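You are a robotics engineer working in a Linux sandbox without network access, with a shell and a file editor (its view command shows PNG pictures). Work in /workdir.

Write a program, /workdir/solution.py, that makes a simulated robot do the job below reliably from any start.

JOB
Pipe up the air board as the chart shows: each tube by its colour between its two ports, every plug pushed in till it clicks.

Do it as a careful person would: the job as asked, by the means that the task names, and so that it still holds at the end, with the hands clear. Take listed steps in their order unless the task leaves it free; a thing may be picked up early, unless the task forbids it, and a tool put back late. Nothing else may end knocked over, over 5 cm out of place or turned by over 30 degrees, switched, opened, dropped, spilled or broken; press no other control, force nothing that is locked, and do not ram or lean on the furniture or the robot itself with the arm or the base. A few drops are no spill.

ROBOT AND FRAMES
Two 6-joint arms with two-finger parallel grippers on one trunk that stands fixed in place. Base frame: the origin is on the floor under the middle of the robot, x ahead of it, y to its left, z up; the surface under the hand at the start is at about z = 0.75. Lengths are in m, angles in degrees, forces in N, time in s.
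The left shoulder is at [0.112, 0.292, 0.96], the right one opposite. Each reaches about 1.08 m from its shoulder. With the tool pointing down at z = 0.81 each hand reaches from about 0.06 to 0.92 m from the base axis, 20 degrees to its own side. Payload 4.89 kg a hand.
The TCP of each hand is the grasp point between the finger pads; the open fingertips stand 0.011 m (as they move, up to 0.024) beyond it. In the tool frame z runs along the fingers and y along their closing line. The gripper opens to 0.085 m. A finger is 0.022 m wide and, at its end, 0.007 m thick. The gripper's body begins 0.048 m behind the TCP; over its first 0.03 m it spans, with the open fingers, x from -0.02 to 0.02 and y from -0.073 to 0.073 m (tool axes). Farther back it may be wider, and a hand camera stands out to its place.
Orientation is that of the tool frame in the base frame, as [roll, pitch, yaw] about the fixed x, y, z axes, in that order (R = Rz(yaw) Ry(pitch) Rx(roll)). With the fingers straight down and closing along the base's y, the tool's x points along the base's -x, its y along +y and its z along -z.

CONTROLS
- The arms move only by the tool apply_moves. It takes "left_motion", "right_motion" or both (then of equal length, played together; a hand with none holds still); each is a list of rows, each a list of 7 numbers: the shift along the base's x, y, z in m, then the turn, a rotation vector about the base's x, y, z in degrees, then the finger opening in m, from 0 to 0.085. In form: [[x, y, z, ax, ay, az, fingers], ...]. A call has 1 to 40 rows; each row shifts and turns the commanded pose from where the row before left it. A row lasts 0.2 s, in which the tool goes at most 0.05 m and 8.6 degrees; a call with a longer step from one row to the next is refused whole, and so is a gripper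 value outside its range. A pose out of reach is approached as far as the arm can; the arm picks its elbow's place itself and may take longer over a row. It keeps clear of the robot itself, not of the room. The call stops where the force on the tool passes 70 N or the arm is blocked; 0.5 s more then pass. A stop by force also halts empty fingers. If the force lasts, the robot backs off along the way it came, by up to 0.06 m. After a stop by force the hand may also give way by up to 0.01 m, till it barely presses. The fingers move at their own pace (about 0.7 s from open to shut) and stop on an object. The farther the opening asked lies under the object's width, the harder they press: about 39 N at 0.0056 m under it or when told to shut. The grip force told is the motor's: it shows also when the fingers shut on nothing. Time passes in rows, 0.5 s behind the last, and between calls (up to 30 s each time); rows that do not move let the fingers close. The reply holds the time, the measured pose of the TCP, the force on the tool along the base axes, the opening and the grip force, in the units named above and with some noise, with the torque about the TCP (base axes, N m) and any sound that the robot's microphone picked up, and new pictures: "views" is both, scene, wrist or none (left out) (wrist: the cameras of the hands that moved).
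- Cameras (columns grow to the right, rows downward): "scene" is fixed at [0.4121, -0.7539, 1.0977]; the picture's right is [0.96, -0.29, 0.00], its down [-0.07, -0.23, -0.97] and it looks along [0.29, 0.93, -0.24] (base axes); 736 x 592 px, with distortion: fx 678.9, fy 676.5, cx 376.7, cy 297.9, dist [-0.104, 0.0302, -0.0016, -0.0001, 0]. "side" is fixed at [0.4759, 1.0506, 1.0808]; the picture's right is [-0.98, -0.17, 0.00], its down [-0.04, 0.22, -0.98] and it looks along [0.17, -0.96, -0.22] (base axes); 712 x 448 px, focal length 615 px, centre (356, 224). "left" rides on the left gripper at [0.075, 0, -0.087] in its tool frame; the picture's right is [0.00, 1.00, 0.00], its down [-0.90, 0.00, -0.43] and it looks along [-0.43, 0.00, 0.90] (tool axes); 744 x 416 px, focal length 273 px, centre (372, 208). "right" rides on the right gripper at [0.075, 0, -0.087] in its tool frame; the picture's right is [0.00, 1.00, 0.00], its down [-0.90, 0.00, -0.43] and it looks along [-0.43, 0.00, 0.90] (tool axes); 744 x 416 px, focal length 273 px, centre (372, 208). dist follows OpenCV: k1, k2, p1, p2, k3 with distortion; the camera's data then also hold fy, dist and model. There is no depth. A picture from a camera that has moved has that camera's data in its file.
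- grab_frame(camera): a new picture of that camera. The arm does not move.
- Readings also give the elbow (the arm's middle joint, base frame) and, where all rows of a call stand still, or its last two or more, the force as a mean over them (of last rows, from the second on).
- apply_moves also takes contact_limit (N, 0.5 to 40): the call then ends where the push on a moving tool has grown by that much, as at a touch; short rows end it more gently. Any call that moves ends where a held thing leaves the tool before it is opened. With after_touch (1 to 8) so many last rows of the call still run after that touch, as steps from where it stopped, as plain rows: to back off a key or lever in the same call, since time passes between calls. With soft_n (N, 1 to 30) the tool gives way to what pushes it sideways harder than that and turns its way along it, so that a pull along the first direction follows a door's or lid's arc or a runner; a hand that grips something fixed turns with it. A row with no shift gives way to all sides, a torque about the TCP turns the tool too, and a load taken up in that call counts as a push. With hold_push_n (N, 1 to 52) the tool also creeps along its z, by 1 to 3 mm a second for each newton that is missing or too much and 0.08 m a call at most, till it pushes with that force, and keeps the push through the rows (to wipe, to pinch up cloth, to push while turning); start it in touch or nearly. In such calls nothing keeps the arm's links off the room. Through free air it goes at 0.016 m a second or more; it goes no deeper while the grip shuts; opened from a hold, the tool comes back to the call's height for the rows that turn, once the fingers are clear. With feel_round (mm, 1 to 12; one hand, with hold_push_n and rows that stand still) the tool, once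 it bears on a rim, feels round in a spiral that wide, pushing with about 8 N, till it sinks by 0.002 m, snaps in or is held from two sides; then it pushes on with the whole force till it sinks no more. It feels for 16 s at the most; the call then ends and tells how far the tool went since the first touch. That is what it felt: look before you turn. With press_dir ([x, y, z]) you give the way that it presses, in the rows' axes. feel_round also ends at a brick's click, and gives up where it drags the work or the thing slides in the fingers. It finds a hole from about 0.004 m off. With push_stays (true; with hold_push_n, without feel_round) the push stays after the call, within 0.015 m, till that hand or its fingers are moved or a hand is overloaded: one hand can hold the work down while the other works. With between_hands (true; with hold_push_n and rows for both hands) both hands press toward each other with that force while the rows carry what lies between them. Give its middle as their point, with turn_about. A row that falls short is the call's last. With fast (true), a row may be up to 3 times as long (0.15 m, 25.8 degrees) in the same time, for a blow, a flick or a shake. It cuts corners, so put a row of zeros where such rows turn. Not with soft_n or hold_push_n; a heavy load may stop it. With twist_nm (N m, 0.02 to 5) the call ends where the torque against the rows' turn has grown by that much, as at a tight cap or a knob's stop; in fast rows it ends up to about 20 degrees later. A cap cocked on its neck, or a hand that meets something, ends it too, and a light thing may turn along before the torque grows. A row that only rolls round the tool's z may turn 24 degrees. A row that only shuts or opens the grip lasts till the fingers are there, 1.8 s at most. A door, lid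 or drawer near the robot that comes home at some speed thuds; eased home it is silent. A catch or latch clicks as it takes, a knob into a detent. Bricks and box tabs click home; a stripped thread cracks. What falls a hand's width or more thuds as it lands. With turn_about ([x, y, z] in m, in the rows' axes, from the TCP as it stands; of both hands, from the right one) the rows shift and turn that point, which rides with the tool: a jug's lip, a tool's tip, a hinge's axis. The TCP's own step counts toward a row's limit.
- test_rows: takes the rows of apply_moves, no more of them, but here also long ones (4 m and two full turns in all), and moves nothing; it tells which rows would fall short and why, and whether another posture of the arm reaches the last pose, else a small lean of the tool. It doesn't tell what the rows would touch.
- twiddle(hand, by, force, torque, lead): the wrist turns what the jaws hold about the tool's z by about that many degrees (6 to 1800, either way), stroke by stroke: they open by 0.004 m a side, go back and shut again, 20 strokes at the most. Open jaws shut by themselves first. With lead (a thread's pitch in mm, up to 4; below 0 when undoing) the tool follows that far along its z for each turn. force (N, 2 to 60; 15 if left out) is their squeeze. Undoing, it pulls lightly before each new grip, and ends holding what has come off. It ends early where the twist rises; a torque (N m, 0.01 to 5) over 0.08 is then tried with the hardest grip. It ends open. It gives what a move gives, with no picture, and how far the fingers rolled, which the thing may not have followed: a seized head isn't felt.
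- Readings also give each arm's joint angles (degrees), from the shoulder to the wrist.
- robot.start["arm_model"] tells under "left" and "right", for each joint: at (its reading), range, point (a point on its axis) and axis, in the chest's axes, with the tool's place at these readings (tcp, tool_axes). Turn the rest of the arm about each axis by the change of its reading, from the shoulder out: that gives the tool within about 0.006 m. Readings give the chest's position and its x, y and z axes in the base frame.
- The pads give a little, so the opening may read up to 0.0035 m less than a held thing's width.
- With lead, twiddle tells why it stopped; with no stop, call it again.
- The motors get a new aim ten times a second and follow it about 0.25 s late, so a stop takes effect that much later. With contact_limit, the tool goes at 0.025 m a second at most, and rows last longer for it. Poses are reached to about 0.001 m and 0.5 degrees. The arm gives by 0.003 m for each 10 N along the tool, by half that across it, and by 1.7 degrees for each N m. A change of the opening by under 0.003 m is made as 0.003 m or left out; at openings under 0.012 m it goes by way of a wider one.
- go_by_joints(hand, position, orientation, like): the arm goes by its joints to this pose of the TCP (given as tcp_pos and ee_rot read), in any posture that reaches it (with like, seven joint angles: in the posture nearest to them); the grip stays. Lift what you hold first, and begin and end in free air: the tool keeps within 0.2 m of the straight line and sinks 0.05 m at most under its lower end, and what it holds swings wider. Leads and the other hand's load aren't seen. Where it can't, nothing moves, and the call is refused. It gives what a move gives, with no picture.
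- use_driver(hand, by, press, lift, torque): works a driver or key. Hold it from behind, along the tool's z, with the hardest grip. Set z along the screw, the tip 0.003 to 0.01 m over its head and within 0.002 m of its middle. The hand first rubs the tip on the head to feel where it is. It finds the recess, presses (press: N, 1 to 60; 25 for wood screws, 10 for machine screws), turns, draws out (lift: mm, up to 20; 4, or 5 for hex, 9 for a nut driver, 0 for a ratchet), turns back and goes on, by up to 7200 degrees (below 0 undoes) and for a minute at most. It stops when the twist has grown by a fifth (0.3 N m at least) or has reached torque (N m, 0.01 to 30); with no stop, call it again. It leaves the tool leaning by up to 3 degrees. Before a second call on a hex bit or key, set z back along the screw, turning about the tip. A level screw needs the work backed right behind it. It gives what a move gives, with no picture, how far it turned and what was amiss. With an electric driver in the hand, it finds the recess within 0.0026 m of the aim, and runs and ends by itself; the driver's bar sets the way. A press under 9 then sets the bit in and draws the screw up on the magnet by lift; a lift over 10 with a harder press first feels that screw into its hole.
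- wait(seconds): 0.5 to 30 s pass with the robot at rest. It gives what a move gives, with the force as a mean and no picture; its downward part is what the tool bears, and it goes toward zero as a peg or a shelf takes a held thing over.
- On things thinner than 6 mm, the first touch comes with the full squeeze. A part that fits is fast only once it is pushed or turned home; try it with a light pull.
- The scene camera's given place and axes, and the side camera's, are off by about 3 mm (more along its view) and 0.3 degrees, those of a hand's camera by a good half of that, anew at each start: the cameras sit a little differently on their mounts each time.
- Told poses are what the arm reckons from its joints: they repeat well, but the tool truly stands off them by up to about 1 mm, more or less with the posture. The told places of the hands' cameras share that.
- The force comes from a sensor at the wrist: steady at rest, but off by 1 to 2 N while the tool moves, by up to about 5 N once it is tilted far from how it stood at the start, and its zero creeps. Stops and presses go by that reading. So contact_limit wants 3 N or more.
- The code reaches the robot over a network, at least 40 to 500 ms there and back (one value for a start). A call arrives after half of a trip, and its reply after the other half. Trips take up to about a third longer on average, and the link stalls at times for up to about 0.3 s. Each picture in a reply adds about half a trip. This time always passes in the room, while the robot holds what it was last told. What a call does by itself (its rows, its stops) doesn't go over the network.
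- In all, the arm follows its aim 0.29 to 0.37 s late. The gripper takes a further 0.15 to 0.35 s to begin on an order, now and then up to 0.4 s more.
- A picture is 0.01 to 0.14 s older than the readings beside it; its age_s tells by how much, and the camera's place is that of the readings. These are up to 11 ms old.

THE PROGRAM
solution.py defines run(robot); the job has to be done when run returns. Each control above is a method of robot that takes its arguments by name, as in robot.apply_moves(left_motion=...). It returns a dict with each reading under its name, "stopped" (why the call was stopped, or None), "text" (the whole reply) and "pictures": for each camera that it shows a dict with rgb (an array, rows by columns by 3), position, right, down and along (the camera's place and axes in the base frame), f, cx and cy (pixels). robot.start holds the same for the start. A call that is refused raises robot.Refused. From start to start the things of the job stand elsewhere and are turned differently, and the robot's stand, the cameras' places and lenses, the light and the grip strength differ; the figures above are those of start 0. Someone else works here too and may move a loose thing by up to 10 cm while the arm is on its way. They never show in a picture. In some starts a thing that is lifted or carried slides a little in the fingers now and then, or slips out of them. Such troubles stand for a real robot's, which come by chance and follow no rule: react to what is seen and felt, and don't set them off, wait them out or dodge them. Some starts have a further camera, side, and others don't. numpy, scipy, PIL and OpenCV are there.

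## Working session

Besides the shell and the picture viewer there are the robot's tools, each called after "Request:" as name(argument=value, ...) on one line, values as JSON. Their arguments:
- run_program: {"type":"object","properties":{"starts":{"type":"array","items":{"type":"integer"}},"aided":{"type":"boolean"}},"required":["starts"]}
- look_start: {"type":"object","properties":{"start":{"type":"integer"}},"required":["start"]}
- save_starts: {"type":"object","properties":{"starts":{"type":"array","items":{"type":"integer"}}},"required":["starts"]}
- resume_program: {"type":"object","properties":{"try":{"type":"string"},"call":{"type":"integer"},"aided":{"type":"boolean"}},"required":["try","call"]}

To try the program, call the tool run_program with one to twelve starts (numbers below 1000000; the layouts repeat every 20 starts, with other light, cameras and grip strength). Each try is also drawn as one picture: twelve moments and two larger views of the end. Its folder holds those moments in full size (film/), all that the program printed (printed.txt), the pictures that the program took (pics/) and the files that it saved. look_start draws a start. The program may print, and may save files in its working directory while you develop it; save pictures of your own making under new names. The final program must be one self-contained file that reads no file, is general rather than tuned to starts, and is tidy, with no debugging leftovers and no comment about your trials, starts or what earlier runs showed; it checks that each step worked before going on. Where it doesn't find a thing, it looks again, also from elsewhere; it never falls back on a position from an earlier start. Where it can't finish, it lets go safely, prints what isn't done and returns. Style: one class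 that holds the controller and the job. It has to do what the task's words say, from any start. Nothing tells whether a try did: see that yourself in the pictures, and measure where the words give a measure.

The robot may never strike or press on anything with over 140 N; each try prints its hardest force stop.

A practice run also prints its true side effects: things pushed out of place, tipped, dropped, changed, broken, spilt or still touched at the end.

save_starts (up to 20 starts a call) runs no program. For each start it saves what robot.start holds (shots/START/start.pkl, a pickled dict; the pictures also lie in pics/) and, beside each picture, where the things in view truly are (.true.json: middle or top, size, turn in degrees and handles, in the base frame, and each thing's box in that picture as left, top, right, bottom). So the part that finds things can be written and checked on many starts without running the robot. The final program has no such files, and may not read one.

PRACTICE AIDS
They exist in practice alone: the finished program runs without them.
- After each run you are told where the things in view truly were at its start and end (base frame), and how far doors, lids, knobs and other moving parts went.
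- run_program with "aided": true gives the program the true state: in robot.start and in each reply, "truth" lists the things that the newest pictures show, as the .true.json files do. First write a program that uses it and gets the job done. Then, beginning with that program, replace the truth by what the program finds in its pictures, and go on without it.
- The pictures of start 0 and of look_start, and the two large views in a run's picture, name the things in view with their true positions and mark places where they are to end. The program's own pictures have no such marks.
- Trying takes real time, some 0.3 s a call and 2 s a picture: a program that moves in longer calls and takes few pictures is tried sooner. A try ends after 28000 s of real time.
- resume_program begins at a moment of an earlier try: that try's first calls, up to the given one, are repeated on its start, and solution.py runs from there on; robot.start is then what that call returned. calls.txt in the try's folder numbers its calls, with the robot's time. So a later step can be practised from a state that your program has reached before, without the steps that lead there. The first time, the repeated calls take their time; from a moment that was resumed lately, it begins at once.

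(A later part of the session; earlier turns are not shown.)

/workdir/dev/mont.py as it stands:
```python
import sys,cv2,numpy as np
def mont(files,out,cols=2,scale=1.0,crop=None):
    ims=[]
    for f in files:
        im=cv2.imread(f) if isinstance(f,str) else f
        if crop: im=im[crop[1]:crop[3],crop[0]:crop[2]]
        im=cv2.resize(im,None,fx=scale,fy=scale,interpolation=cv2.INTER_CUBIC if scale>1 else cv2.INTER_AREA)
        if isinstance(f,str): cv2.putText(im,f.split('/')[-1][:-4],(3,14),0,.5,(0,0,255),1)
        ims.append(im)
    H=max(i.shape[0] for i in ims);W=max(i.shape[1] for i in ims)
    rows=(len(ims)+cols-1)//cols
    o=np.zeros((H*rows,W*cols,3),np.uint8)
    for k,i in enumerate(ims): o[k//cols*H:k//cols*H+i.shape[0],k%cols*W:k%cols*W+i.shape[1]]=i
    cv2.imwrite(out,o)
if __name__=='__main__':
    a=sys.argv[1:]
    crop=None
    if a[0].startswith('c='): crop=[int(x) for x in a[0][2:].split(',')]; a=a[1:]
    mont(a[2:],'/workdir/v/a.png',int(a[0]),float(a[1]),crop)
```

```bash
cd /workdir && sed -n 1,420p solution.py
```

```text
"""Pipes up the air board: every tube between the two ports that the chart gives for its colour."""
from collections import namedtuple
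from itertools import combinations, cycle, product

import cv2
import numpy as np
from scipy.ndimage import maximum_filter
from scipy.optimize import least_squares
from scipy.spatial import cKDTree
from scipy.spatial.transform import Rotation

HANDS = ("left", "right")
OTHER = {"left": "right", "right": "left"}
SIDE = {"left": 1, "right": -1}
UP = np.array([0.0, 0.0, 1.0])

# The board's make, in its own frame: x away from the robot, y to the left, z up from the mat.
PORTS = {
    "P": (-0.115, 0.051, 0.0505), "A": (-0.115, 0.017, 0.0505),
    "B": (-0.115, -0.017, 0.0505), "X": (-0.115, -0.051, 0.0505),
    "S": (-0.070, 0.135, 0.0605), "T": (-0.070, -0.135, 0.0455),
    "1": (-0.015, 0.089, 0.0435), "2": (-0.015, 0.055, 0.0435), "3": (-0.015, 0.021, 0.0435),
    "4": (-0.015, -0.021, 0.0435), "5": (-0.015, -0.055, 0.0435), "6": (-0.015, -0.089, 0.0435),
    "C": (0.085, 0.120, 0.0585), "D": (0.085, 0.080, 0.0585),
    "E": (0.085, -0.080, 0.0585), "F": (0.085, -0.120, 0.0585),
}
TABLE_Z = 0.75
MAT_THICKNESS = 0.0085

# The chart leans behind the board; its diagram is a plan of the board with a ring for each port.
CHART_FOOT, CHART_TOP = (0.2, 0.0, -0.0065), (0.315, 0.0, 0.2285)

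# A plug along its axis, from the middle of its white sleeve toward the tip of its stem.
SLEEVE_RADIUS, STEM_RADIUS, COLLAR_RADIUS = 0.0065, 0.003, 0.0058
COLLAR_END, SLEEVE_BACK, SLEEVE_FRONT, TIP = -0.014, -0.012, 0.012, 0.027
SEATED_DEPTH = 0.0145
# Each colour as the logarithms of its red, green and blue over those of white, less their mean.
HUES = {"red": (0.67, -0.33, -0.35), "yellow": (0.42, 0.25, -0.68),
        "blue": (-0.63, 0.14, 0.5), "black": (0.0, 0.0, 0.0)}

# The grip for pushing: the fingers slant to the plug, so that the tube runs clear of the palm.
SLANT = 30.0
GRIP_DEPTH = 0.0165
FINGER_ROW = 228

HANDOVER_X = -0.27
# Held plug (y, z, tilt) and free plug (y on the other side, z, tilt), for a steep grip and for a level one.
HANGING = {True: ((0.089, 0.204, 25), (0.072, 0.079, 14)), False: ((0.053, 0.272, 70), (0.088, 0.076, 8))}
CARRY_HEIGHT, CLEAR_HEIGHT = 0.19, 0.24
LOOKOUTS = ((-0.11, 0.26, 0.17), (-0.27, 0.12, 0.17), (-0.28, 0.34, 0.17), (0.11, 0.28, 0.17))
PROBES = 0.001 * np.array([(0, 0), (-2, 0), (2, 0), (1, 1.8), (-1, -1.8), (1, -1.8), (-1, 1.8),
                           (-4, 0), (4, 0), (-6, 0), (6, 0)])
# For each push on a plug, the hand's turn before it and its force.
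PUSHES = ((0, 24), (-3, 32), (3, 32), (7, 32), (-7, 32), (0, 40))
TROUBLES_ALLOWED = 20


def unit(v):
    return v / np.linalg.norm(v, axis=-1, keepdims=True)


def turn(axis, degrees):
    """The rotation matrix for a turn about an axis."""
    return Rotation.from_rotvec(unit(np.asarray(axis, float)) * degrees, degrees=True).as_matrix()


def heading(degrees):
    return np.array([np.cos(np.radians(degrees)), np.sin(np.radians(degrees)), 0.0])


def leaning(azimuth, tilt):
    """Tool axes with the wrist tilted toward an azimuth; the hand's camera is on that side."""
    return turn(UP, azimuth - 180) @ turn((0, 1, 0), -tilt) @ np.diag([-1.0, 1.0, -1.0])


def project(view, points):
    """Pixels of base frame points (..., 3) in a picture."""
    local = (points - view["origin"]) @ view["axes"]
    depth = np.maximum(local[..., 2], 1e-3)
    x, y = local[..., 0] / depth, local[..., 1] / depth
    if view.get("dist") is not None:
        k1, k2, p1, p2, k3 = view["dist"]
        r = np.minimum(x * x + y * y, 4.0)
        gain = 1 + r * (k1 + r * (k2 + r * k3))
        x, y = (x * gain + 2 * p1 * x * y + p2 * (r + 2 * x * x),
                y * gain + p1 * (r + 2 * y * y) + 2 * p2 * x * y)
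    return np.stack([view["cx"] - 0.5 + view["f"] * x,
                     view["cy"] - 0.5 + view.get("fy", view["f"]) * y], -1)


def in_sight(view, points):
    """Whether base frame points lie inside a hand's picture, and not behind its own fingers."""
    pixels = project(view, points)
    inside = (pixels > 8).all(-1) & (pixels < np.array(view["image"].shape[1::-1]) - 8).all(-1)
    return inside & ((pixels[..., 1] < FINGER_ROW) | (np.abs(pixels[..., 0] - view["cx"]) < 700 * view["opening"]))


def colours_at(view, points):
    """The picture's colours at a grid of base frame points (rows, columns, 3); black outside it."""
    pixels = project(view, points).astype(np.float32)
    return cv2.remap(view["image"], pixels[..., 0], pixels[..., 1], cv2.INTER_LINEAR)


def plane_grid(middle, first, second, half, step):
    """Points of a plane round a middle, rows along the first direction, columns along the second."""
    a, b = (np.arange(-round(h / step), round(h / step) + 1) * step for h in half)
    return middle + a[:, None, None] * first + b[None, :, None] * second


def peaks(score, floor, apart, most):
    """Rows and columns of the best local maxima."""
    found = np.argwhere((score == maximum_filter(score, apart)) & (score > floor))
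    return found[np.argsort(-score[tuple(found.T)])][:most]


def ramp(value, zero, one):
    return np.clip((value - zero) / (one - zero), 0, 1)


def colour_name(tint):
    """The tube colour nearest to a tint: the logarithms of red, green and blue over those of white."""
    return min(HUES, key=lambda name: np.linalg.norm(tint - tint.mean() - HUES[name]))


def likeness(image, pattern, inside, noise):
    """For each pixel, the correlation of the image round it with a pattern, within a mask."""
    pattern = (pattern - pattern[inside].mean()) * inside
    mean = inside.astype(np.float32) / inside.sum()
    spread = cv2.filter2D(image ** 2, -1, mean) - cv2.filter2D(image, -1, mean) ** 2
    match = cv2.filter2D(image, -1, (pattern / np.sqrt((pattern ** 2).sum() * inside.sum())).astype(np.float32))
    return match / np.sqrt(np.maximum(spread, 0) + noise ** 2)


def radii(reach, step):
    """The distances from the middle of a square of pixels."""
    steps = np.arange(-round(reach / step), round(reach / step) + 1) * step
    return np.hypot(steps[:, None], steps[None, :])


Plug = namedtuple("Plug", "middle nose")
Seat = namedtuple("Seat", "hand pose plug")


class Trouble(Exception):
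    """A step did not work."""


class AirBoardJob:
    """Measures the board, reads the chart, and fits one tube after the other with a plug in each hand."""

    def __init__(self, robot):
        self.robot = robot
        self.now = dict(robot.start)
        self.aim = {hand: self.pose(hand) for hand in HANDS}
        self.jaws = {hand: min(self.now[f"{hand}_gripper_width"], 0.085) for hand in HANDS}
        self.mount = {hand: np.zeros(6) for hand in HANDS}
        self.origin, self.yaw, self.ports = None, 0.0, {}
        self.links = []  # (colour, port, port) for each line of the chart
        self.seated = {}  # port: how its plug was pushed home
        self.held = {}  # hand: its plug, in the tool's axes
        self.ready = set()  # hands that have their plug in the grip for pushing
        self.lost = None  # where a tube left the fingers
        self.missed = []  # places where a pick failed
        self.offsets = {hand: [np.zeros(3)] for hand in HANDS}  # where each hand felt the holes, from where they show
        self.clicked = self.popped = False  # a plug was heard to latch, or to come out

    # ------------------------------------------------------------------ arms

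    def pose(self, hand):
        axes = Rotation.from_euler("xyz", self.now[f"{hand}_ee_rot"], degrees=True).as_matrix()
        return np.array(self.now[f"{hand}_tcp_pos"], float), axes

    def send(self, rows, **options):
        """Plays rows for one or both hands, and keeps the readings and the commanded poses."""
        motions = {f"{hand}_motion": [[float(v) for v in row] for row in part] for hand, part in rows.items()}
        try:
            reply = self.robot.apply_moves(**motions, **options)
        except self.robot.Refused as refusal:
            raise Trouble(f"a move was refused: {refusal}") from None
        self.now.update(reply)
        self.clicked |= "snap" in str(reply.get("heard"))
        self.popped |= "pop" in str(reply.get("heard"))
        for hand, part in rows.items():
            place, axes = self.aim[hand]
            if not reply["stopped"]:
                share = 1.0
            elif "row's line" in reply["stopped"]:
                way = np.sum(part, 0)[:3]
                share = (self.pose(hand)[0] - place) @ way / max(way @ way, 1e-9)
            else:
                (place, axes), share = self.pose(hand), 0.0
            for row in part:
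                place = place + share * row[:3]
                axes = Rotation.from_rotvec(share * row[3:6], degrees=True).as_matrix() @ axes
            self.aim[hand] = (place, axes)
        slipped = self.slipped()
        if slipped:
            raise Trouble(f"the plug slipped out of the {slipped[0]} hand")
        return reply

    def slipped(self):
        """Notes and returns the hands whose fingers have closed on less than a plug's sleeve."""
        hands = [hand for hand in self.held if self.now[f"{hand}_gripper_width"] < 0.009]
        for hand in hands:
            self.lost = self.pose(hand)[0]
            self.ready.discard(hand)
            del self.held[hand]
        return hands

    def rows_through(self, ways, step, swing):
        """Rows that lead the hands through their lists of poses, reaching each one together."""
        rows = {hand: [] for hand in ways}
        last = {hand: self.aim[hand] for hand in ways}
        for k in range(max(map(len, ways.values()))):
            legs = {}
            for hand, way in ways.items():
                place, axes = way[min(k, len(way) - 1)]
                spin = Rotation.from_matrix(axes @ last[hand][1].T).as_rotvec(degrees=True)
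                legs[hand] = np.concatenate([place - last[hand][0], spin])
                last[hand] = (place, axes)
            count = max(max(np.linalg.norm(leg[:3]) / step, np.linalg.norm(leg[3:]) / swing) for leg in legs.values())
            count = max(1, int(np.ceil(count)))
            for hand, leg in legs.items():
                rows[hand] += [np.append(leg / count, self.jaws[hand])] * count
        return rows

    def still(self, hand, count):
        return [np.append(np.zeros(6), self.jaws[hand])] * count

    def move(self, ways, step=0.048, swing=8.4, look=False, slack=0.01, **options):
        """Moves through the poses given for each hand; with look, returns the hands' views at the end."""
        rows = self.rows_through(ways, step, swing)
        rows = {hand: part + self.still(hand, 2 * look) for hand, part in rows.items()}
        count = len(next(iter(rows.values())))
        for first in range(0, count, 40):
            views = "wrist" if look and first + 40 >= count else "none"
            reply = self.send({hand: part[first:first + 40] for hand, part in rows.items()}, views=views, **options)
            if reply["stopped"]:
                if "contact_limit" in options:
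                    return reply
                raise Trouble(f"a move was stopped: {reply['stopped']}")
        for hand in ways if "contact_limit" not in options else ():
            short = np.linalg.norm(self.pose(hand)[0] - self.aim[hand][0])
            if short > 0.004:
                self.aim[hand] = self.pose(hand)
            if short > slack:
                raise Trouble(f"the {hand} hand fell short of its aim")
        if look:
            return {hand: self.view(hand, reply["pictures"].get(hand)) for hand in ways}
        return reply

    def grip(self, opening, *hands):
        self.jaws.update({hand: opening for hand in hands})
        self.send({hand: self.still(hand, 1) for hand in hands})

    # --------------------------------------------------------------- cameras

    def view(self, camera, picture=None):
        """A picture (a new one unless given) with its camera's corrected place and axes."""
        if picture is None:
            picture = self.robot.grab_frame(camera=camera)["pictures"][camera]
        axes = np.stack([picture["right"], picture["down"], picture["along"]], 1).astype(float)
        view = dict(picture, camera=camera, told_axes=axes, image=np.asarray(picture["rgb"], np.float32),
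                    opening=self.now.get(f"{camera}_gripper_width"))
        return self.mounted(view, self.mount.get(camera, np.zeros(6)))

    def look_from(self, poses):
        """The hands' views from poses high over the table, or from as near to them as the arms reach."""
        return self.move({hand: [pose] for hand, pose in poses.items()}, look=True, slack=0.1)

    def glance(self, hand):
        """A hand's view after a moment at rest."""
        return self.view(hand, self.send({hand: self.still(hand, 2)}, views="wrist")["pictures"].get(hand))

    @staticmethod
    def mounted(view, mount):
        axes = view["told_axes"]
        return dict(view, origin=view["position"] + axes @ mount[:3],
                    axes=axes @ Rotation.from_rotvec(mount[3:]).as_matrix())

    # ------------------------------------------------------------- the board

    def at(self, x, y, z):
        """A point of the board's frame in the base frame."""
        return self.origin + turn(UP, self.yaw) @ (x, y, z)

    def on_board(self, points):
        return (points - self.origin) @ turn(UP, self.yaw)

    def lean(self, azimuth, tilt):
        return leaning(azimuth + self.yaw, tilt)

    @staticmethod
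    def collar_match(view, grid, step):
        """How much each point of a level grid looks like the middle of a port's blue collar."""
        colours = colours_at(view, grid)
        radius = radii(0.0056, step)
        pattern = np.clip((radius - 0.0037) / max(step, 0.0008) + 0.5, 0, 1)
        return likeness(colours[..., 2] - colours[..., 0], pattern, radius < 0.0056, 4)

    def spot_board(self, view):
        """The board's origin and yaw from the pattern of its ports, with the number that agree."""
        step, model = 0.001, np.array(list(PORTS.values()))
        floor = TABLE_Z + MAT_THICKNESS
        middle = np.array([*view["origin"][:2], floor + model[:, 2].mean()]) + 0.15 * view["axes"][:, 2] * (1, 1, 0)
        grid = plane_grid(middle, heading(0), heading(90), (0.3, 0.45), step)
        rays = grid[tuple(peaks(self.collar_match(view, grid, step), 0.3, 13, 60).T)] - view["origin"]
        if len(rays) < 6:
            return 0, None, None
        reach = (floor + model[None, :, 2] - view["origin"][2]) / rays[:, None, 2]
        seen = view["origin"] + rays[:, None] * reach[..., None]
        best = (0, None, None)
        for yaw in np.arange(-30.0, 30.5, 1.0):
            votes = (seen - model @ turn(UP, yaw).T).reshape(-1, 3)
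            tree = cKDTree(votes)
            near = max(tree.query_ball_point(votes, 0.004), key=len)
            origin = votes[near].mean(0)
            count = len(near) - np.linalg.norm(votes[near] - origin, axis=1).mean() / 0.004
            if count > best[0]:
                best = (count, origin, yaw)
        return best

    def find_board(self):
        found = [self.spot_board(self.view(hand, self.now["pictures"].get(hand))) for hand in HANDS]
        places = [(0.62, 0.12), (0.72, 0.12), (0.52, 0.12), (0.62, 0.32), (0.62, 0.14)]
        for x, y in places:
            if max(count for count, _, _ in found) > 7:
                break
            views = self.look_from({hand: (np.array([x, SIDE[hand] * y, 1.04]), leaning(180, -15)) for hand in HANDS})
            found += [self.spot_board(view) for view in views.values()]
        count, self.origin, self.yaw = max(found, key=lambda result: result[0])
        if count <= 7:
            raise Trouble("the air board was not found")
        self.ports = {name: self.at(*place) for name, place in PORTS.items()}

    def port_pixel(self, view, place, floor=0.72):
        """Where the port near a place shows in a picture, or None if it is not plain to see."""
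        step = 0.00025
        grid = plane_grid(place, heading(0), heading(90), (0.012, 0.012), step)
        match = self.collar_match(view, grid, step)[23:-23, 23:-23]
        i, j = np.unravel_index(match.argmax(), match.shape)
        if match[i, j] < floor or min(i, j) == 0 or max(i, j) == len(match) - 1:
            return None
        shift = [0.5 * (a - c) / (a - 2 * b + c) for a, b, c in (match[i - 1:i + 2, j], match[i, j - 1:j + 2])]
        return project(view, grid[i + 23, j + 23] + np.array([*shift, 0]) * step)

    def port_pixels(self, view):
        """The pixel of each port that plainly shows, by its number; the whole pattern may show off its place."""
        step, places = 0.001, list(self.ports.values())
        grids = [plane_grid(place, heading(0), heading(90), (0.021, 0.021), step) for place in places]
        total = sum(np.maximum(self.collar_match(view, grid, step), 0) ** 2 for grid in grids)[6:-6, 6:-6]
        shift = grids[0][6:-6, 6:-6][np.unravel_index(total.argmax(), total.shape)] - places[0]
        pixels = {k: self.port_pixel(view, place + shift) for k, place in enumerate(places)}
        return {k: pixel for k, pixel in pixels.items() if pixel is not None}

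    def measure_board(self, views, needed):
        """Fits the board's pose, its ports and the cameras' mounts, if so many views of each hand agree on them."""
        model = np.array(list(PORTS.values()))
        views = [self.mounted(view, self.mount[view["camera"]]) for view in views]
        sightings = [(view, list(pixels), np.array(list(pixels.values())))
                     for view, pixels in zip(views, map(self.port_pixels, views)) if len(pixels) >= 4]

        def unpack(x):
            mounts = dict(zip(HANDS, x[:12].reshape(2, 6)))
            origin, yaw = self.origin + x[12:15], self.yaw + np.degrees(x[15])
            return mounts, origin, yaw, origin + (model + x[16:64].reshape(-1, 3)) @ turn(UP, yaw).T

        def misfit(x):
            mounts, _, _, ports = unpack(x)
            sways = x[64:].reshape(-1, 3)
            parts = [(project(self.mounted(view, mounts[view["camera"]]), ports[which] + sway) - pixels).ravel() / 0.15
                     for (view, which, pixels), sway in zip(sightings, sways)]
            return np.concatenate(parts + [x[:12] / np.tile([0.0015] * 3 + [0.003] * 3, 2),
                                           x[16:64] / 0.0003, x[64:] / 0.0002])

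        if any(sum(view["camera"] == hand for view, _, _ in sightings) < needed for hand in HANDS):
            return False
        x = np.zeros(64 + 3 * len(sightings))
        for loss in ("linear", "soft_l1"):
            x = least_squares(misfit, x, loss=loss, x_scale=1e-3, max_nfev=10).x
        if np.median(np.abs(misfit(x))) > 2 or np.abs(x[:12]).max() > 0.015:
            return False
        self.mount, self.origin, self.yaw, ports = unpack(x)
        self.ports = dict(zip(PORTS, ports))
        return True

    def survey(self):
        """Looks at the ports with both hands, first from above and then from the side and the front."""
        self.find_board()
        for shift in (0.0, 0.02, 0.04):
            views = []
            for x, y, z, azimuth, tilt in ((0.02, 0.13, 0.20, 180, -20), (-0.03, 0.13, 0.14, 95, 10),
                                           (-0.10, 0.12, 0.16, 160, 12)):
                views += self.look_from({hand: (self.at(x - shift, side * y, z + shift),
                                                self.lean(180 + side * (azimuth - 180), tilt))
                                         for hand, side in SIDE.items()}).values()
            if self.measure_board(views[:2], 1) and self.measure_board(views, 2):
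                return
        raise Trouble("the ports could not be measured")

    # ------------------------------------------------------------- the chart

    @staticmethod
    def diagram_rings(image):
        """The pixel (row, column) of each port's ring in an upright picture of the chart, 1 mm to the pixel."""
        radius = radii(11, 1)
        pattern = np.exp(-(radius - 7) ** 2 / 3) - np.exp(-(radius - 9.5) ** 2 / 3) - 0.5 * (radius < 4.5)
        match = likeness(image.mean(-1), pattern, radius < 11.5, 0.04)
        wide = cv2.dilate(match, np.ones((5, 5)))
        plan = -1000 * np.array(list(PORTS.values()))[:, :2]
        best = (-np.inf, None)
        for scale, angle in product(np.arange(0.62, 0.9, 0.015), range(-6, 7, 2)):
            steps = np.round(scale * plan @ turn(UP, angle)[:2, :2]).astype(int)
            steps -= steps.min(0)
            rows, columns = wide.shape - steps.max(0)
            total = sum(wide[i:i + rows, j:j + columns] for i, j in steps)
            if total.max() > best[0]:
                best = (total.max(), steps + np.unravel_index(total.argmax(), total.shape))
        rings = best[1]
        padded, basis = np.pad(match, 4), np.column_stack([plan, np.ones(len(plan))])
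```

```bash
cd /workdir && sed -n 420,760p solution.py
```

```text
        padded, basis = np.pad(match, 4), np.column_stack([plan, np.ones(len(plan))])
        for _ in range(2):
            found = [(i - 4, j - 4) + np.array(divmod(padded[i:i + 9, j:j + 9].argmax(), 9))
                     for i, j in np.clip(np.round(rings).astype(int), 0, np.array(match.shape) - 1)]
            rings = basis @ np.linalg.lstsq(basis, np.array(found), rcond=None)[0]
        return rings

    def read_diagram(self, view):
        """The (colour, port, port) of each line that plainly shows on the chart in a view."""
        foot, top = self.at(*CHART_FOOT), self.at(*CHART_TOP)
        grid = plane_grid((foot + top) / 2, unit(foot - top), heading(self.yaw - 90), (0.16, 0.24), 0.001)
        image = np.log(colours_at(view, grid) + 10)
        rings = self.diagram_rings(image)
        (low, left), (high, right) = rings.min(0).astype(int), rings.max(0).astype(int)
        paper = np.percentile(image[max(low, 0):high, max(left, 0):right], 75, axis=(0, 1))
        lines = []
        for (a, start), (b, end) in combinations(zip(PORTS, rings), 2):
            points = np.linspace(start, end, int(np.linalg.norm(end - start)))
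            points = points[np.linalg.norm(points[:, None] - rings, axis=-1).min(1) > 11.5]
            if len(points) < 12:
                continue
            across = unit(end - start)[::-1] * (1, -1)
            strips = (points + np.array([0, -5.5, 5.5])[:, None, None] * across).astype(np.float32)
            line, *sides = cv2.remap(image, strips[..., 1], strips[..., 0], cv2.INTER_LINEAR)
            contrast = np.min([np.linalg.norm(line - side, axis=-1) for side in sides], 0)
            lines.append((np.percentile(contrast, 30), colour_name(2.5 * (np.median(line, 0) - paper)), a, b))
        return {line[1:] for line in lines if line[0] > 0.13}

    def read_chart(self):
        """Reads the chart till two views agree on one line for every port."""
        readings = []
        for place in ((0.0, 0.12, 0.26, 52), (0.05, 0.12, 0.22, 60), (-0.08, 0.14, 0.3, 50), (0.0, 0.2, 0.2, 60)):
            views = self.look_from({hand: self.lookout(hand, *place) for hand in HANDS})
            for links in map(self.read_diagram, views.values()):
                if links in readings and sorted(name for _, *ends in links for name in ends) == sorted(PORTS):
                    return links
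                readings.append(links)
        raise Trouble("the chart could not be read")

    # ---------------------------------------------------------- seeing plugs

    @staticmethod
    def spot_plugs(view, middle, first, second, half, angles):
        """(score, colour, plug) for plugs in or near a plane, best first; angles count from its first direction."""
        step, rim = 0.001, 31
        grid = plane_grid(middle, first, second, np.add(half, rim * step), step)
        image = np.log(cv2.GaussianBlur(colours_at(view, grid), (0, 0), 0.8) + 10)
        size = lambda difference: np.sqrt(np.einsum("...k,...k", difference, difference))
        darkest = image.min(-1)
        likely = cv2.dilate(darkest, np.ones((15, 15))) - darkest > 0.45
        likely = cv2.dilate(likely.astype(np.uint8), np.ones((33, 33))) > 0
        likely &= (image.max(-1) - darkest < 0.5) & in_sight(view, grid)
        rows, columns = np.argwhere(likely[rim:-rim, rim:-rim]).T + rim
        best, best_angle, tints = np.zeros(darkest.shape), np.zeros(darkest.shape), np.zeros(image.shape)
        for angle in angles:
            cos, sin = heading(angle)[:2]

            def at(along, across=0.0, source=image):
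                return source[i + round(along * cos - across * sin), j + round(along * sin + across * cos)]

            i, j = rows, columns
            dim = np.maximum(at(-15, 0, darkest), at(-23, 0, darkest))
            keep = np.minimum(at(-7, 0, darkest), at(7, 0, darkest)) - dim > 0.35
            i, j = rows[keep], columns[keep]
            sleeve = [at(along, across) for along in (-7, 0, 7) for across in (-3, 3)]
            white = sum(sleeve) / len(sleeve)
            tube, stem = (at(-19) + at(-23) + at(-27)) / 3, (at(17) + at(20) + at(23)) / 3
            score = ramp(sum(size(part - white) for part in sleeve) / len(sleeve), 0.6, 0.05)
            score *= ramp(size(stem - white), 1.6, 0.7)
            score *= np.tanh(np.minimum(size(tube - at(-23, 7)), size(tube - at(-23, -7))) / 0.6)
            score *= np.tanh(size(at(-15) - at(-8)) / 1.2) * np.tanh(size(at(-15, 3) + at(-15, -3) - 2 * white) / 2)
            score *= 0.2 + 0.8 * np.tanh(np.minimum(size(stem - at(20, 7)), size(stem - at(20, -7))) / 0.25)
            score *= 0.6 + 0.4 * np.tanh((size(white - at(0, 9.5)) + size(white - at(0, -9.5))) / 0.6)
            better = score > best[i, j]
            where = i[better], j[better]
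            best[where], best_angle[where] = score[better], angle
            tints[where] = ((at(-15) + tube) / 2 - white)[better]
        found = []
        for where in map(tuple, peaks(best, 0.08, 21, 24)):
            nose = heading(best_angle[where])[:2] @ np.array([first, second])
            found.append((best[where], colour_name(tints[where]), Plug(grid[where], nose)))
        return found

    @staticmethod
    def outline(view, middles, noses, girths):
        """For each guess, points on the edges of a plug and the directions across those edges."""
        sight = unit(view["origin"] - middles)
        sideways = unit(np.cross(noses, sight))
        facing = np.cross(sideways, noses)
        toward = np.sign((noses * sight).sum(-1))[:, None, None]
        middles, noses, sideways, facing, girths = (v[:, None] for v in (middles, noses, sideways, facing, girths))
        share = np.linspace(0, 1, 5)[None, :, None]
        edges = []
        # The flanks of the stem, of the sleeve's two halves and of the tube.
        for radius, start, end in ((STEM_RADIUS, SLEEVE_FRONT + 0.004, TIP - 0.002),
                                   (SLEEVE_RADIUS, 0.002, SLEEVE_FRONT - 0.001),
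                                   (SLEEVE_RADIUS, SLEEVE_BACK + 0.003, -0.002),
                                   (STEM_RADIUS, COLLAR_END - 0.009, COLLAR_END - 0.004)):
            axis = middles + noses * (start + share * (end - start))
            edges += [(axis + sign * (radius + girths) * sideways, sideways) for sign in (-1, 1)]
        # The rims of the tip, of the sleeve's shoulder and of the collar.
        for along, radius, near, arc in ((TIP, STEM_RADIUS - 0.0006, -toward, 40),
                                         (SLEEVE_FRONT, SLEEVE_RADIUS, 1, 25), (SLEEVE_BACK, COLLAR_RADIUS, 1, 40)):
            angle = np.radians(arc * (2 * share - 1))
            rim = radius * (near * np.cos(angle) * facing + np.sin(angle) * sideways)
            edges.append((middles + noses * along + rim, noses))
        points = np.stack([points for points, _ in edges], 1)
        return points, np.stack([np.broadcast_to(across, points[:, 0].shape) for _, across in edges], 1)

    def outline_score(self, view, guesses, blur):
        """How well each guess's outline lies on edges of the picture: about 1 for a perfect match."""
        slopes = view.setdefault("slopes", {})
        if blur not in slopes:
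            smooth = cv2.GaussianBlur(np.log(view["image"] + 20), (0, 0), blur)
            slopes[blur] = [cv2.Sobel(smooth, cv2.CV_32F, dx, 1 - dx, ksize=1, scale=blur + 0.7) for dx in (1, 0)]
        points, across = self.outline(view, *guesses)
        pixels = project(view, points)
        normals = unit(project(view, points + 1e-4 * across) - pixels)
        where = pixels.reshape(len(pixels), -1, 2).astype(np.float32)
        slope = sum(cv2.remap(image, where, None, cv2.INTER_CUBIC).reshape(*pixels.shape[:-1], 3) * normals[..., [k]]
                    for k, image in enumerate(slopes[blur]))
        strength = np.linalg.norm(slope.mean(2), axis=-1)
        return np.log1p(strength / 0.15).mean(1) / 1.5

    def fit_plug(self, views, plug, shifts, swings):
        """Fits a plug to the edges in views; shifts (m) and swings of its nose span how far it may be off."""
        random = np.random.default_rng(0)
        shifts, swings = (np.reshape(span, (-1, 3)) for span in (shifts, swings))
        count = len(shifts) + len(swings) + 1
        mean, spread = np.zeros(count), np.eye(count)
        for blur in (2.0, 2.0, 2.0, 1.2, 1.2, 1.2, 0.7, 0.7, 0.7, 0.7):
            tries = mean + random.standard_normal((120 * count, count)) @ spread.T
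            middles = plug.middle + tries[:, :len(shifts)] @ shifts
            noses = unit(plug.nose + tries[:, len(shifts):-1] @ swings)
            girths = 0.0004 * np.tanh(tries[:, -1:]) - 0.0003
            scores = np.mean([self.outline_score(view, (middles, noses, girths), blur) for view in views], 0)
            best = np.argsort(0.002 * (tries ** 2).sum(1) - scores)[:12 * count]
            mean = tries[best].mean(0)
            spread = np.linalg.cholesky(np.atleast_2d(np.cov(tries[best].T)) * 1.2 + 0.03 * spread @ spread.T)
        return Plug(middles[best].mean(0), unit(noses[best].mean(0))), scores[best].mean()

    def sight_plug(self, view, colour, guess, span, angles, plausible):
        """The plausible plug of this colour that shows best within span of a guess, or None."""
        sight = unit(guess.middle - view["origin"])
        across = unit(np.cross(guess.nose, sight))
        shifts = [0.0015 * across, 0.0015 * np.cross(sight, across), 0.008 * sight]
        best = (0.75, None)
        for farther in (-0.6 * span, 0, 0.7 * span):
            spots = self.spot_plugs(view, guess.middle + farther * sight, guess.nose, across, (span, span), angles)
            for score, _, plug in [spot for spot in spots if spot[1] == colour][:5]:
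                fitted, match = self.fit_plug([view], plug, shifts, 0.06 * across)
                match += 0.4 * score - 0.15 * np.linalg.norm(fitted.middle - guess.middle) / max(span, 0.05)
                if match > best[0] and plausible(fitted) and in_sight(view, fitted.middle - 0.016 * fitted.nose):
                    best = (match, fitted)
        return best[1]

    @staticmethod
    def cross_sights(sights, guess):
        """The plug where the lines of sight meet, and the widest gap by which one of them misses it."""
        rays = [unit(plug.middle - view["origin"]) for view, plug in sights]
        flat = [np.eye(3) - np.outer(ray, ray) for ray in rays]
        pull = 0.002 * np.eye(3)
        middle = np.linalg.solve(sum(flat) + pull, pull @ sights[-1][1].middle
                                 + sum(part @ view["origin"] for part, (view, _) in zip(flat, sights)))
        normals = [unit(np.cross(ray, plug.nose)) for ray, (_, plug) in zip(rays, sights)]
        nose = np.linalg.solve(sum(np.outer(normal, normal) for normal in normals) + 10 * pull, guess.nose)
        gap = max(np.linalg.norm(part @ (middle - view["origin"])) for part, (view, _) in zip(flat, sights))
        return Plug(middle, unit(nose)), gap

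    def locate(self, hand, colour, guess, station, span, angles, plausible):
        """Looks at a plug from either side and from straight ahead, till three views agree on its place; or None."""
        plug, sights, misses, last = guess, [], 0, None
        sides = cycle((1, -1, 0))
        side = next(sides)
        for _ in range(18):
            view = self.move({hand: [station(plug, side)]}, look=True)[hand] if last is None else self.glance(hand)
            seen = self.sight_plug(view, colour, plug, span, angles, plausible)
            if seen is None:
                plug, sights, misses, last, side = guess, [], misses + 1, None, next(sides)
                if misses > 2:
                    break
                continue
            if not sights and self.held:
                pixel = project(view, seen.middle)
                moving, last = last is None or np.linalg.norm(pixel - last) > 1.2, pixel
                if moving:
                    continue
            sights, last, side = sights + [(view, seen)], None, next(sides)
            plug, gap = self.cross_sights(sights, plug)
            if gap > 0.0012 or np.linalg.norm(plug.middle - seen.middle) > 0.03:
                plug, sights = guess, []
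            elif len(sights) == 3:
                swings = 0.03 * np.linalg.svd(plug.nose[None])[2][1:]
                return self.fit_plug([view for view, _ in sights], plug, 0.0005 * np.eye(3), swings)[0]
        return None

    # -------------------------------------------------------- getting a tube

    def held_plug(self, hand):
        place, axes = self.pose(hand)
        return Plug(place + axes @ self.held[hand].middle, axes @ self.held[hand].nose)

    def holding(self, hand, point, azimuth, tilt=0.0, along=TIP):
        """The pose that has a spot along the held plug at a point, its nose tilted from down toward an azimuth."""
        middle, nose = self.held[hand]
        slant = np.degrees(np.arctan2(nose[0], nose[2]))
        axes = self.lean(azimuth, slant - tilt) if slant > 0 else self.lean(azimuth + 180, slant + tilt)
        return point - axes @ (middle + along * nose), axes

    @staticmethod
    def grasp_pose(plug, closing, slant, depth):
        """The pose that has a plug this far beyond the TCP, at a slant to the fingers."""
        y = unit(closing - (closing @ plug.nose) * plug.nose)
        z = turn(y, -slant) @ plug.nose
        return plug.middle - depth * z, np.stack([np.cross(y, z), y, z], 1)

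    def close_on(self, hand, plug):
        """Shuts the fingers on a plug and notes where it sits between them."""
        self.grip(0.0, hand)
        if not 0.0095 < self.now[f"{hand}_gripper_width"] < 0.0145:
            raise Trouble(f"the {hand} hand did not get the plug's sleeve")
        place, axes = self.pose(hand)
        self.held[hand] = Plug((plug.middle - place) @ axes * (1, 0, 1), unit(plug.nose @ axes * (1, 0, 1)))

    def let_go(self, hand, opening):
        self.held.pop(hand, None)
        self.ready.discard(hand)
        self.grip(opening, hand)

    def lookout(self, hand, x, y, z, tilt=0):
        return self.at(x, SIDE[hand] * y, z), self.lean(180, tilt)

    def home(self, hand):
        return self.lookout(hand, *LOOKOUTS[0][:2], CLEAR_HEIGHT)

    def loose_plugs(self, view, colour, middle):
        """(merit, plug) for the plugs of a colour that lie round a point, clear of the board's blocks."""
        found = []
        spots = self.spot_plugs(view, middle, heading(0), heading(90), (0.14, 0.2), range(0, 360, 10))
        for score, _, plug in [spot for spot in spots if spot[1] == colour][:6]:
            x, y, _ = self.on_board(plug.middle)
            if abs(y) < 0.18 and -0.165 < x < 0.12:
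                continue
            across = np.cross(plug.nose, UP)
            plug, match = self.fit_plug([view], plug, [0.001 * across, 0.001 * plug.nose], 0.06 * across)
            misses = sum(np.linalg.norm(plug.middle - place) < 0.015 for place in self.missed)
            found.append((score * match * 0.5 ** misses, plug))
        return found

    def find_tube(self, colour):
        """A loose plug of this colour: the plainest, or the nearest to where a tube was lost."""
        self.jaws.update({hand: 0.023 for hand in HANDS})
        places = list(LOOKOUTS)
        if self.lost is not None:
            x, y, _ = self.on_board(self.lost)
            places.sort(key=lambda place: np.hypot(place[0] - x, place[1] - abs(y)))
        found = []
        for x, y, z in places:
            views = self.look_from({hand: self.lookout(hand, x, y, z) for hand in HANDS})
            for hand, view in views.items():
                found += self.loose_plugs(view, colour, self.at(x - 0.03, SIDE[hand] * y, SLEEVE_RADIUS))
            plain = [plug for merit, plug in found if merit > 0.38]
            if plain and self.lost is not None:
                return min(plain, key=lambda plug: np.linalg.norm((plug.middle - self.lost)[:2]))
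            if any(merit > 0.7 for merit, _ in found):
                break
        if not found:
            raise Trouble(f"no loose {colour} tube was found")
        return max(found, key=lambda spot: spot[0])[1]

    def pick(self, colour, plug):
        """Picks a lying plug up from above, with the hand on its side."""
        hand = "left" if self.on_board(plug.middle)[1] > 0 else "right"
        slant = 90 if plug.nose @ heading(self.yaw) < 0.3 else -90

        def closing(plug):
            return np.sign(slant) * unit(np.cross(plug.nose, UP))

        def station(plug, side):
            level = Plug(plug.middle, unit(plug.nose * (1, 1, 0)))
            place, axes = self.grasp_pose(level, closing(level), slant, 0.11 if side else 0.07)
            return place + 0.05 * side * SIDE[hand] * axes[:, 1], axes

        def lying(plug):
            return abs(self.on_board(plug.middle)[2] - SLEEVE_RADIUS) < 0.03

        self.move({hand: [station(plug, 1)], OTHER[hand]: [self.home(OTHER[hand])]})
        self.missed.append(plug.middle)
        plug = self.locate(hand, colour, plug, station, 0.02, range(-12, 13, 6), lying)
        if plug is None or abs(plug.nose[2]) > 0.5:
            raise Trouble(f"no {colour} plug lies where one seemed to be")
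        line = closing(plug)
        x, y, _ = self.on_board(plug.middle)
        if abs(y) < 0.225 and -0.2 < x < 0.16:
            # Close to the board the hand leans outward, so that its knuckles clear the blocks.
            line = line - 0.11 * UP * (line @ heading(self.yaw + 90 * np.sign(y)))
        reply = self.move({hand: [self.grasp_pose(plug, line, slant, 0.033)]}, step=0.005, contact_limit=5)
        if not reply["stopped"]:
            reply = self.move({hand: [self.grasp_pose(plug, line, slant, 0.014)]}, step=0.003, contact_limit=4)
        place, axes = self.pose(hand)
        if (plug.middle - place) @ axes[:, 2] > 0.0225:
            raise Trouble(f"something is in the way of the {colour} plug")
        if reply["stopped"]:
            self.move({hand: [(place + 0.001 * UP, axes)]})
        self.close_on(hand, plug)
        self.missed.pop()

    def withdraw(self):
        """Brings the tube that one hand holds to the free strip in front of the board."""
        (hand,) = self.held
        side = SIDE[hand]
        place, axes = self.pose(hand)
        x, y, z = self.on_board(place)
        in_lane = abs(y) > 0.19 and x < -0.1 and z < 0.05 and self.held_plug(hand).nose @ heading(self.yaw) < -0.95
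        if in_lane:
            way = [(self.at(-0.2, y, 0.22), axes), (self.at(-0.3, y, 0.29), axes)]
        else:
            # With the plug level, its tube hangs down clear of the hand.
            tilt = -60 if abs(self.held[hand].nose[2]) > 0.5 else 0
            way = [(self.at(x, y, 0.42), axes), (self.at(-0.3, side * 0.2, 0.42), self.lean(180, tilt))]
        aside = self.at(HANDOVER_X, -side * 0.24, 0.22), self.lean(180 + side * 55, 20)
        self.move({hand: [(place + 0.04 * UP, axes)] + way, OTHER[hand]: [self.aim[OTHER[hand]], aside]})

    def hang(self, taker):
        """Lets a plug hang free in front of the taker, which lets go of it if it has it; returns where it hangs."""
        holder = OTHER[taker]
        side = SIDE[holder]
        steep = abs(self.held[holder].nose[2]) > 0.5
        (y, z, tilt), (free_y, free_z, free_tilt) = HANGING[bool(steep)]
        free = Plug(self.at(HANDOVER_X, -side * free_y, free_z), turn(heading(self.yaw), -side * free_tilt) @ -UP)
        ways = {holder: [self.holding(holder, self.at(HANDOVER_X, side * y, z), 180 - side * 90, tilt, 0)]}
        if taker not in self.held:
            self.move(ways)
            return free
        grip = self.held[taker].nose
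        tilt = free_tilt if abs(grip[2]) > 0.5 else 45
        place, axes = self.holding(taker, free.middle + 0.015 * UP, 180 + side * 90, tilt, 0)
        self.move({**ways, taker: [(place, axes)]}, step=0.03)
        self.let_go(taker, 0.04)
        back = place - 0.07 * axes[:, 2]
        # A wrist that faces the other way has to turn back by way of the middle of its range.
```

```bash
cd /workdir && sed -n 760,1050p solution.py
```

```text
        # A wrist that faces the other way has to turn back by way of the middle of its range.
        self.move({taker: [(back, axes)] + ([(back + 0.03 * UP, self.lean(180, 0))] if grip[0] < 0 else [])})
        return free

    def hanging_plug(self, hand, colour, guess):
        """The plug that hangs from the other hand; one on a bent tube is looked for from farther back."""
        def station(plug, side, tilt=20, distance=0.09):
            axes = self.lean(180 - SIDE[hand] * (90 + side * 35), tilt)
            return plug.middle - distance * axes[:, 2], axes

        def in_the_open(plug):
            """Whether the hand can get at a plug without meeting the board or the other hand."""
            x, y, z = self.on_board(plug.middle)
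            return x < -0.2 and z < 0.16 and SIDE[hand] * (y - self.on_board(place)[1]) > 0.07

        place, axes = self.aim[OTHER[hand]]
        plug = self.locate(hand, colour, guess, station, 0.05, range(-24, 25, 6), in_the_open)
        if plug:
            return plug
        away = -0.04 * heading(self.yaw)
        guess = Plug(guess.middle + away + 0.04 * UP, guess.nose)
        for side in (0, 1, -1):
            views = self.move({hand: [station(guess, side, 40, 0.2)], OTHER[hand]: [(place + away, axes)]}, look=True)
            plug = self.sight_plug(views[hand], colour, guess, 0.13, range(-70, 71, 10), in_the_open)
            plug = plug and self.locate(hand, colour, plug, station, 0.05, range(-48, 49, 8), in_the_open)
            if plug:
                return plug
        raise Trouble(f"the hanging {colour} plug was not seen at rest")

    def take(self, hand, colour, guess):
        """Takes the plug that hangs from the other hand, in the grip for pushing."""
        self.jaws[hand] = 0.04
        plug = self.hanging_plug(hand, colour, guess)
        closing = self.lean(180 - SIDE[hand] * 90, 0)[:, 1]
        self.move({hand: [self.grasp_pose(plug, closing, SLANT, depth) for depth in (0.06, GRIP_DEPTH)]}, step=0.025)
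        self.close_on(hand, plug)
        self.ready.add(hand)

    def lay_down(self):
        """Lays the held tube on the free strip in front of the board."""
        taker = min(HANDS, key=lambda hand: hand in self.held)
        holder = OTHER[taker]
        self.hang(taker)
        self.move({taker: [self.home(taker)]})
        self.lost = self.at(HANDOVER_X, SIDE[holder] * 0.17, 0.015)
        self.move({holder: [self.holding(holder, self.lost, 180 - SIDE[holder] * 90, 75, 0)]}, step=0.015, swing=4)
        self.let_go(holder, 0.04)
        self.clear_hands()

    def gather(self, colour):
        """Goes on from whatever the hands hold, till each has a plug of one tube in the grip for pushing."""
        if not self.held:
            self.pick(colour, self.find_tube(colour))
            self.withdraw()
        while len(self.ready) < 2:
            taker = min(HANDS, key=lambda hand: (hand in self.held, hand in self.ready))
            self.take(taker, colour, self.hang(taker))
        self.lost = None

    # ----------------------------------------------------- plugging a tube in

    @staticmethod
    def azimuth(name):
        """Where the wrist leans at a port: outward at the board's back and sides, else toward the robot."""
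        x, y, _ = PORTS[name]
        return 180 - 90 * np.sign(y) if x > 0 or abs(y) > 0.1 else 180

    def plan(self, ends):
        """For each end, the farther first: its hand, its port, and where that hand waits with which azimuth."""
        first, second = sorted(ends, key=lambda name: -PORTS[name][0])
        (x, y, z), (x2, y2, z2) = PORTS[first], PORTS[second]
        beside = "left" if y > 0 else "right"
        if self.azimuth(first) == 180:
            hand, wait = OTHER[beside], ((x - 0.05, y + SIDE[beside] * 0.16, z + 0.05), 180 - SIDE[beside] * 80)
        else:
            hand, wait = beside, ((min(x2, x - 0.1), y2, z2 + 0.035), self.azimuth(second))
        return (hand, first, (x, y, z + 0.035), self.azimuth(first)), (OTHER[hand], second, *wait)

    def before_board(self, hand):
        return self.holding(hand, self.at(HANDOVER_X + 0.02, SIDE[hand] * 0.075, CARRY_HEIGHT), 180 - SIDE[hand] * 80)

    def tip(self, hand):
        plug = self.held_plug(hand)
        return plug.middle + TIP * plug.nose

    def probe(self, hand, spot, azimuth):
        """Lowers the held plug's tip on a spot till it touches, making up on the way for what the arm lags."""
        place, axes = self.aim[hand] = self.pose(hand)
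        self.move({hand: [(place + 0.005 * UP, axes), self.holding(hand, spot + 0.012 * UP, azimuth)]}, step=0.02)
        for height, options in ((0.005, dict(step=0.004)), (-0.009, dict(step=0.0015, contact_limit=12))):
            self.aim[hand] = self.pose(hand)
            self.move({hand: [self.holding(hand, spot + height * UP, azimuth)]}, **options)
        return self.tip(hand)

    def find_hole(self, hand, name):
        """Tries the held plug on a port and round it, till its tip sinks into the hole."""
        port, azimuth = self.ports[name], self.azimuth(name)
        rim = port[2]
        for ahead, across in PROBES:
            spot = port + np.median(self.offsets[hand], 0) + turn(UP, azimuth + self.yaw) @ (ahead, across, 0)
            for _ in range(2):
                tip = self.probe(hand, spot, azimuth)
                rim = max(rim, tip[2])
                if tip[2] < rim - 0.0035:
                    return
                if tip[2] > rim - 0.0015:
                    break
                # The hole's chamfer has led the tip part of the way.
                spot = spot + 1.5 * (tip - spot) * (1, 1, 0)
        self.ready.discard(hand)
        raise Trouble(f"the hole of port {name} was not found")

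    def push(self, hand, name, force):
        """Pushes the held plug straight down its port with a force, and eases off again."""
        aim = np.append(self.tip(hand)[:2], self.ports[name][2] - SEATED_DEPTH - 0.0004 * force)
        reply = self.move({hand: [self.holding(hand, aim, self.azimuth(name))]}, step=0.0015, contact_limit=force)
        if not reply["stopped"]:
            place, axes = self.pose(hand)
            self.move({hand: [(place - 0.0015 * UP, axes)]}, step=0.003)

    def seat(self, hand, name):
        """Pushes the held plug into a port till it clicks, turning it a little either way where it jams."""
        self.clicked = False
        self.find_hole(hand, name)
        self.offsets[hand].append((self.tip(hand) - self.ports[name]) * (1, 1, 0))
        middle, nose = self.held[hand]
        for count, (degrees, force) in enumerate(PUSHES):
            if count:
                turned = turn((0, 1, 0), degrees) @ nose
                self.held[hand] = Plug(middle + TIP * (nose - turned), turned)
                self.move({hand: [self.holding(hand, self.tip(hand), self.azimuth(name))]}, step=0.0015, swing=3)
            if not self.clicked:
                self.push(hand, name, force)
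            if self.clicked:
                home = np.append(self.tip(hand)[:2], self.ports[name][2] - SEATED_DEPTH)
                self.seated[name] = Seat(hand, self.holding(hand, home, self.azimuth(name)), self.held[hand])
                return
        self.ready.discard(hand)
        raise Trouble(f"the plug did not click into port {name}")

    def way_off(self, hand, pose):
        """The way from a seated plug, along the fingers and then up between the tubes, to the hand's own side."""
        place, axes = pose
        back = place - 0.075 * axes[:, 2]
        x, y, _ = self.on_board(back - 0.02 * axes[:, 2])
        return [(back, axes), (self.at(x, y, CLEAR_HEIGHT), axes), self.home(hand)]

    def leave(self, hand):
        """Lets go of a seated plug and draws the fingers off its tube."""
        self.let_go(hand, 0.021)
        back, *rest = self.way_off(hand, self.aim[hand])
        self.move({hand: [back]}, step=0.02)
        self.move({hand: rest})

    def connect(self, ends):
        """Carries the tube over those that are in, and plugs in one end after the other."""
        plan = self.plan(ends)
        ways = {hand: [self.before_board(hand), self.holding(hand, self.at(x, y, CARRY_HEIGHT), azimuth),
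                       self.holding(hand, self.at(x, y, z), azimuth)] for hand, _, (x, y, z), azimuth in plan}
        self.move(ways, step=0.035)
        (hand, first, _, _), (other, second, waiting, facing) = plan
        self.seat(hand, first)
        self.leave(hand)
        over = self.ports[second] + 0.045 * UP
        way = [self.holding(other, over, self.azimuth(second))]
        if facing != self.azimuth(second):
            midway = self.at(PORTS[second][0] - 0.01, waiting[1] * 0.65, waiting[2])
            way.insert(0, self.holding(other, midway, (facing + 180) / 2))
        self.move({other: way}, step=0.03)
        self.seat(other, second)
        self.leave(other)

    # ---------------------------------------------------------------- the job

    def clear_hands(self):
        """Opens the hands that hold nothing and sends them to their own sides."""
        for hand in HANDS:
            if hand not in self.held:
                if self.jaws[hand] == 0:
                    self.let_go(hand, 0.021)
                if self.on_board(self.pose(hand)[0])[2] < CLEAR_HEIGHT - 0.02:
                    self.move({hand: self.way_off(hand, self.pose(hand))[:2]}, step=0.03)
                self.move({hand: [self.home(hand)]})

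    def rise(self, hands, height):
        """Lifts hands straight up, all by as much, till the lowest is at a height."""
        lift = max(height - min(self.on_board(self.pose(hand)[0])[2] for hand in hands), 0.001)
        self.move({hand: [(self.pose(hand)[0] + lift * UP, self.pose(hand)[1])] for hand in hands}, step=0.025)

    def retake(self, name, ends):
        """Takes hold of a seated plug again, as the hand had it when it clicked."""
        hand, (place, axes), plug = self.seated[name]
        if self.held:
            other, _, waiting, facing = self.plan(ends)[1]
            self.rise([other], waiting[2] + 0.04)
            self.move({other: [self.holding(other, self.at(*waiting), facing)]}, step=0.03)
        self.jaws[hand] = 0.032
        self.move({hand: self.way_off(hand, (place, axes))[1::-1]}, step=0.03)
        self.aim[hand] = self.pose(hand)
        self.move({hand: [(place, axes)]}, step=0.005, contact_limit=7)
        self.close_on(hand, Plug(place + axes @ plug.middle, axes @ plug.nose))
        del self.seated[name]

    def bring_back(self):
        """Brings the tube that the hands hold to the front of the board."""
        if len(self.held) == 1:
            self.withdraw()
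        elif any(self.on_board(self.pose(hand)[0])[0] > -0.22 for hand in self.held):
            self.rise(HANDS, CARRY_HEIGHT + 0.04)
            self.move({hand: [self.before_board(hand)] for hand in HANDS}, step=0.035)

    def inspect(self):
        """Looks down on the board, and strikes off each plug whose port shows open."""
        views = self.look_from({hand: self.lookout(hand, 0.0, 0.12, CLEAR_HEIGHT - 0.01) for hand in HANDS})
        floor = 0.8 if self.popped else 0.88
        out = [name for name in self.seated
               if any(self.port_pixel(view, self.ports[name], floor) is not None for view in views.values())]
        if self.popped and not out:
            out = list(self.seated)[-2:-1]
        self.popped = False
        for name in out:
            print(f"the plug has come out of port {name}")
            del self.seated[name]
        self.clear_hands()

    def open_links(self):
        return [link for link in self.links if not set(link[1:]) <= set(self.seated)]

    def fit_next(self, afresh):
        """Goes on with the first tube that is not in yet; a half-fitted one is taken out and fitted anew."""
        colour, *ends = self.open_links()[0]
        for name in set(ends) & set(self.seated):
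            self.retake(name, ends)
        self.bring_back()
        self.popped = False
        if afresh and self.held:
            self.lay_down()
        self.gather(colour)
        self.connect(ends)

    def pipe_up(self):
        """Fits the tubes, those at the back first, till the pictures show all of them in."""
        self.survey()
        self.links = sorted(self.read_chart(), key=lambda link: min((-PORTS[name][0], abs(PORTS[name][1]), name)
                                                                    for name in link[1:]))
        troubles = running = 0
        while troubles < TROUBLES_ALLOWED:
            try:
                self.clear_hands()
                if self.seated and not self.held:
                    self.inspect()
                if not self.open_links():
                    return
                self.fit_next(afresh=running % 4 == 3)
                running = 0
            except Trouble as trouble:
                print(trouble)
                troubles, running = troubles + 1, running + 1
                self.now.update(self.robot.wait(seconds=2))
                self.slipped()
        raise Trouble("too many steps failed")

    def give_up(self):
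        """Lays down what the hands hold, or else lets go of it, and clears the hands."""
        try:
            self.clear_hands()
            if self.held and not any(set(ends) & set(self.seated) for _, *ends in self.open_links()):
                self.bring_back()
                self.lay_down()
        except Trouble as trouble:
            print(trouble)
        try:
            self.held.clear()
            self.clear_hands()
        except Trouble as trouble:
            print(trouble)

    def work(self):
        try:
            self.pipe_up()
            print("every tube is in")
        except Trouble as trouble:
            print(trouble)
            if self.links:
                self.give_up()
            undone = ", ".join(f"{colour} {a}-{b}" for colour, a, b in self.open_links())
            print(f"not done: {undone if self.links else 'any of the tubes'}")


def run(robot):
    AirBoardJob(robot).work()
```

```bash
cd /workdir && ls runs/035_start76 runs/035_start76/film; ls runs/035_start76/pics | tail -14; for d in runs/035_*; do echo $d $(grep -c -i snap $d/calls.txt) $(wc -l < $d/calls.txt); done; tail -5 runs/035_start76/calls.txt
```

```text
runs/035_start76:
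calls.txt
film
film.png
pics
printed.txt
solution.py

runs/035_start76/film:
00_0s.png
01_38s.png
02_77s.png
03_103s.png
04_145s.png
05_207s.png
06_291s.png
07_405s.png
08_561s.png
09_658s.png
10_772s.png
11_860s.png
418_left.json
418_left.png
424_right.json
424_right.png
425_right.json
425_right.png
426_right.json
426_right.png
427_right.json
427_right.png
450_left.json
450_left.png
450_right.json
450_right.png
runs/035_start76 0 399
runs/035_start77 0 401
runs/035_start78 0 403
runs/035_start79 0 403
runs/035_start80 0 402
runs/035_start81 0 406
runs/035_start82 0 402
runs/035_start83 0 419
runs/035_start84 0 401
runs/035_start85 0 413
runs/035_start86 0 403
runs/035_start87 0 420
395 852.7 s apply_moves
396 853.7 s apply_moves
397 855.7 s apply_moves
398 857.8 s apply_moves
399 859.4 s apply_moves
```

```bash
cd /workdir && python3 - <<'E'
import glob,sys,cv2,numpy as np
sys.path.insert(0,'dev')
from mont import mont
ims=[]
for d in sorted(glob.glob('runs/035_*')):
    f=sorted(glob.glob(d+'/film/*.png'))[-1]
    im=cv2.imread(f); print(f,im.shape)
    cv2.putText(im,d[-7:],(5,20),0,.6,(0,0,255),2)
    ims.append(im)
mont(ims,'/workdir/v/a.png',4,0.65)
E
```

```text
runs/035_start76/film/11_860s.png (400, 640, 3)
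runs/035_start77/film/11_1004s.png (400, 640, 3)
runs/035_start78/film/11_918s.png (400, 640, 3)
runs/035_start79/film/11_853s.png (400, 640, 3)
runs/035_start80/film/11_818s.png (400, 640, 3)
runs/035_start81/film/11_952s.png (400, 640, 3)
runs/035_start82/film/11_840s.png (400, 640, 3)
runs/035_start83/film/11_881s.png (400, 640, 3)
runs/035_start84/film/11_973s.png (400, 640, 3)
runs/035_start85/film/11_992s.png (400, 640, 3)
runs/035_start86/film/11_827s.png (400, 640, 3)
runs/035_start87/film/11_972s.png (400, 640, 3)
```

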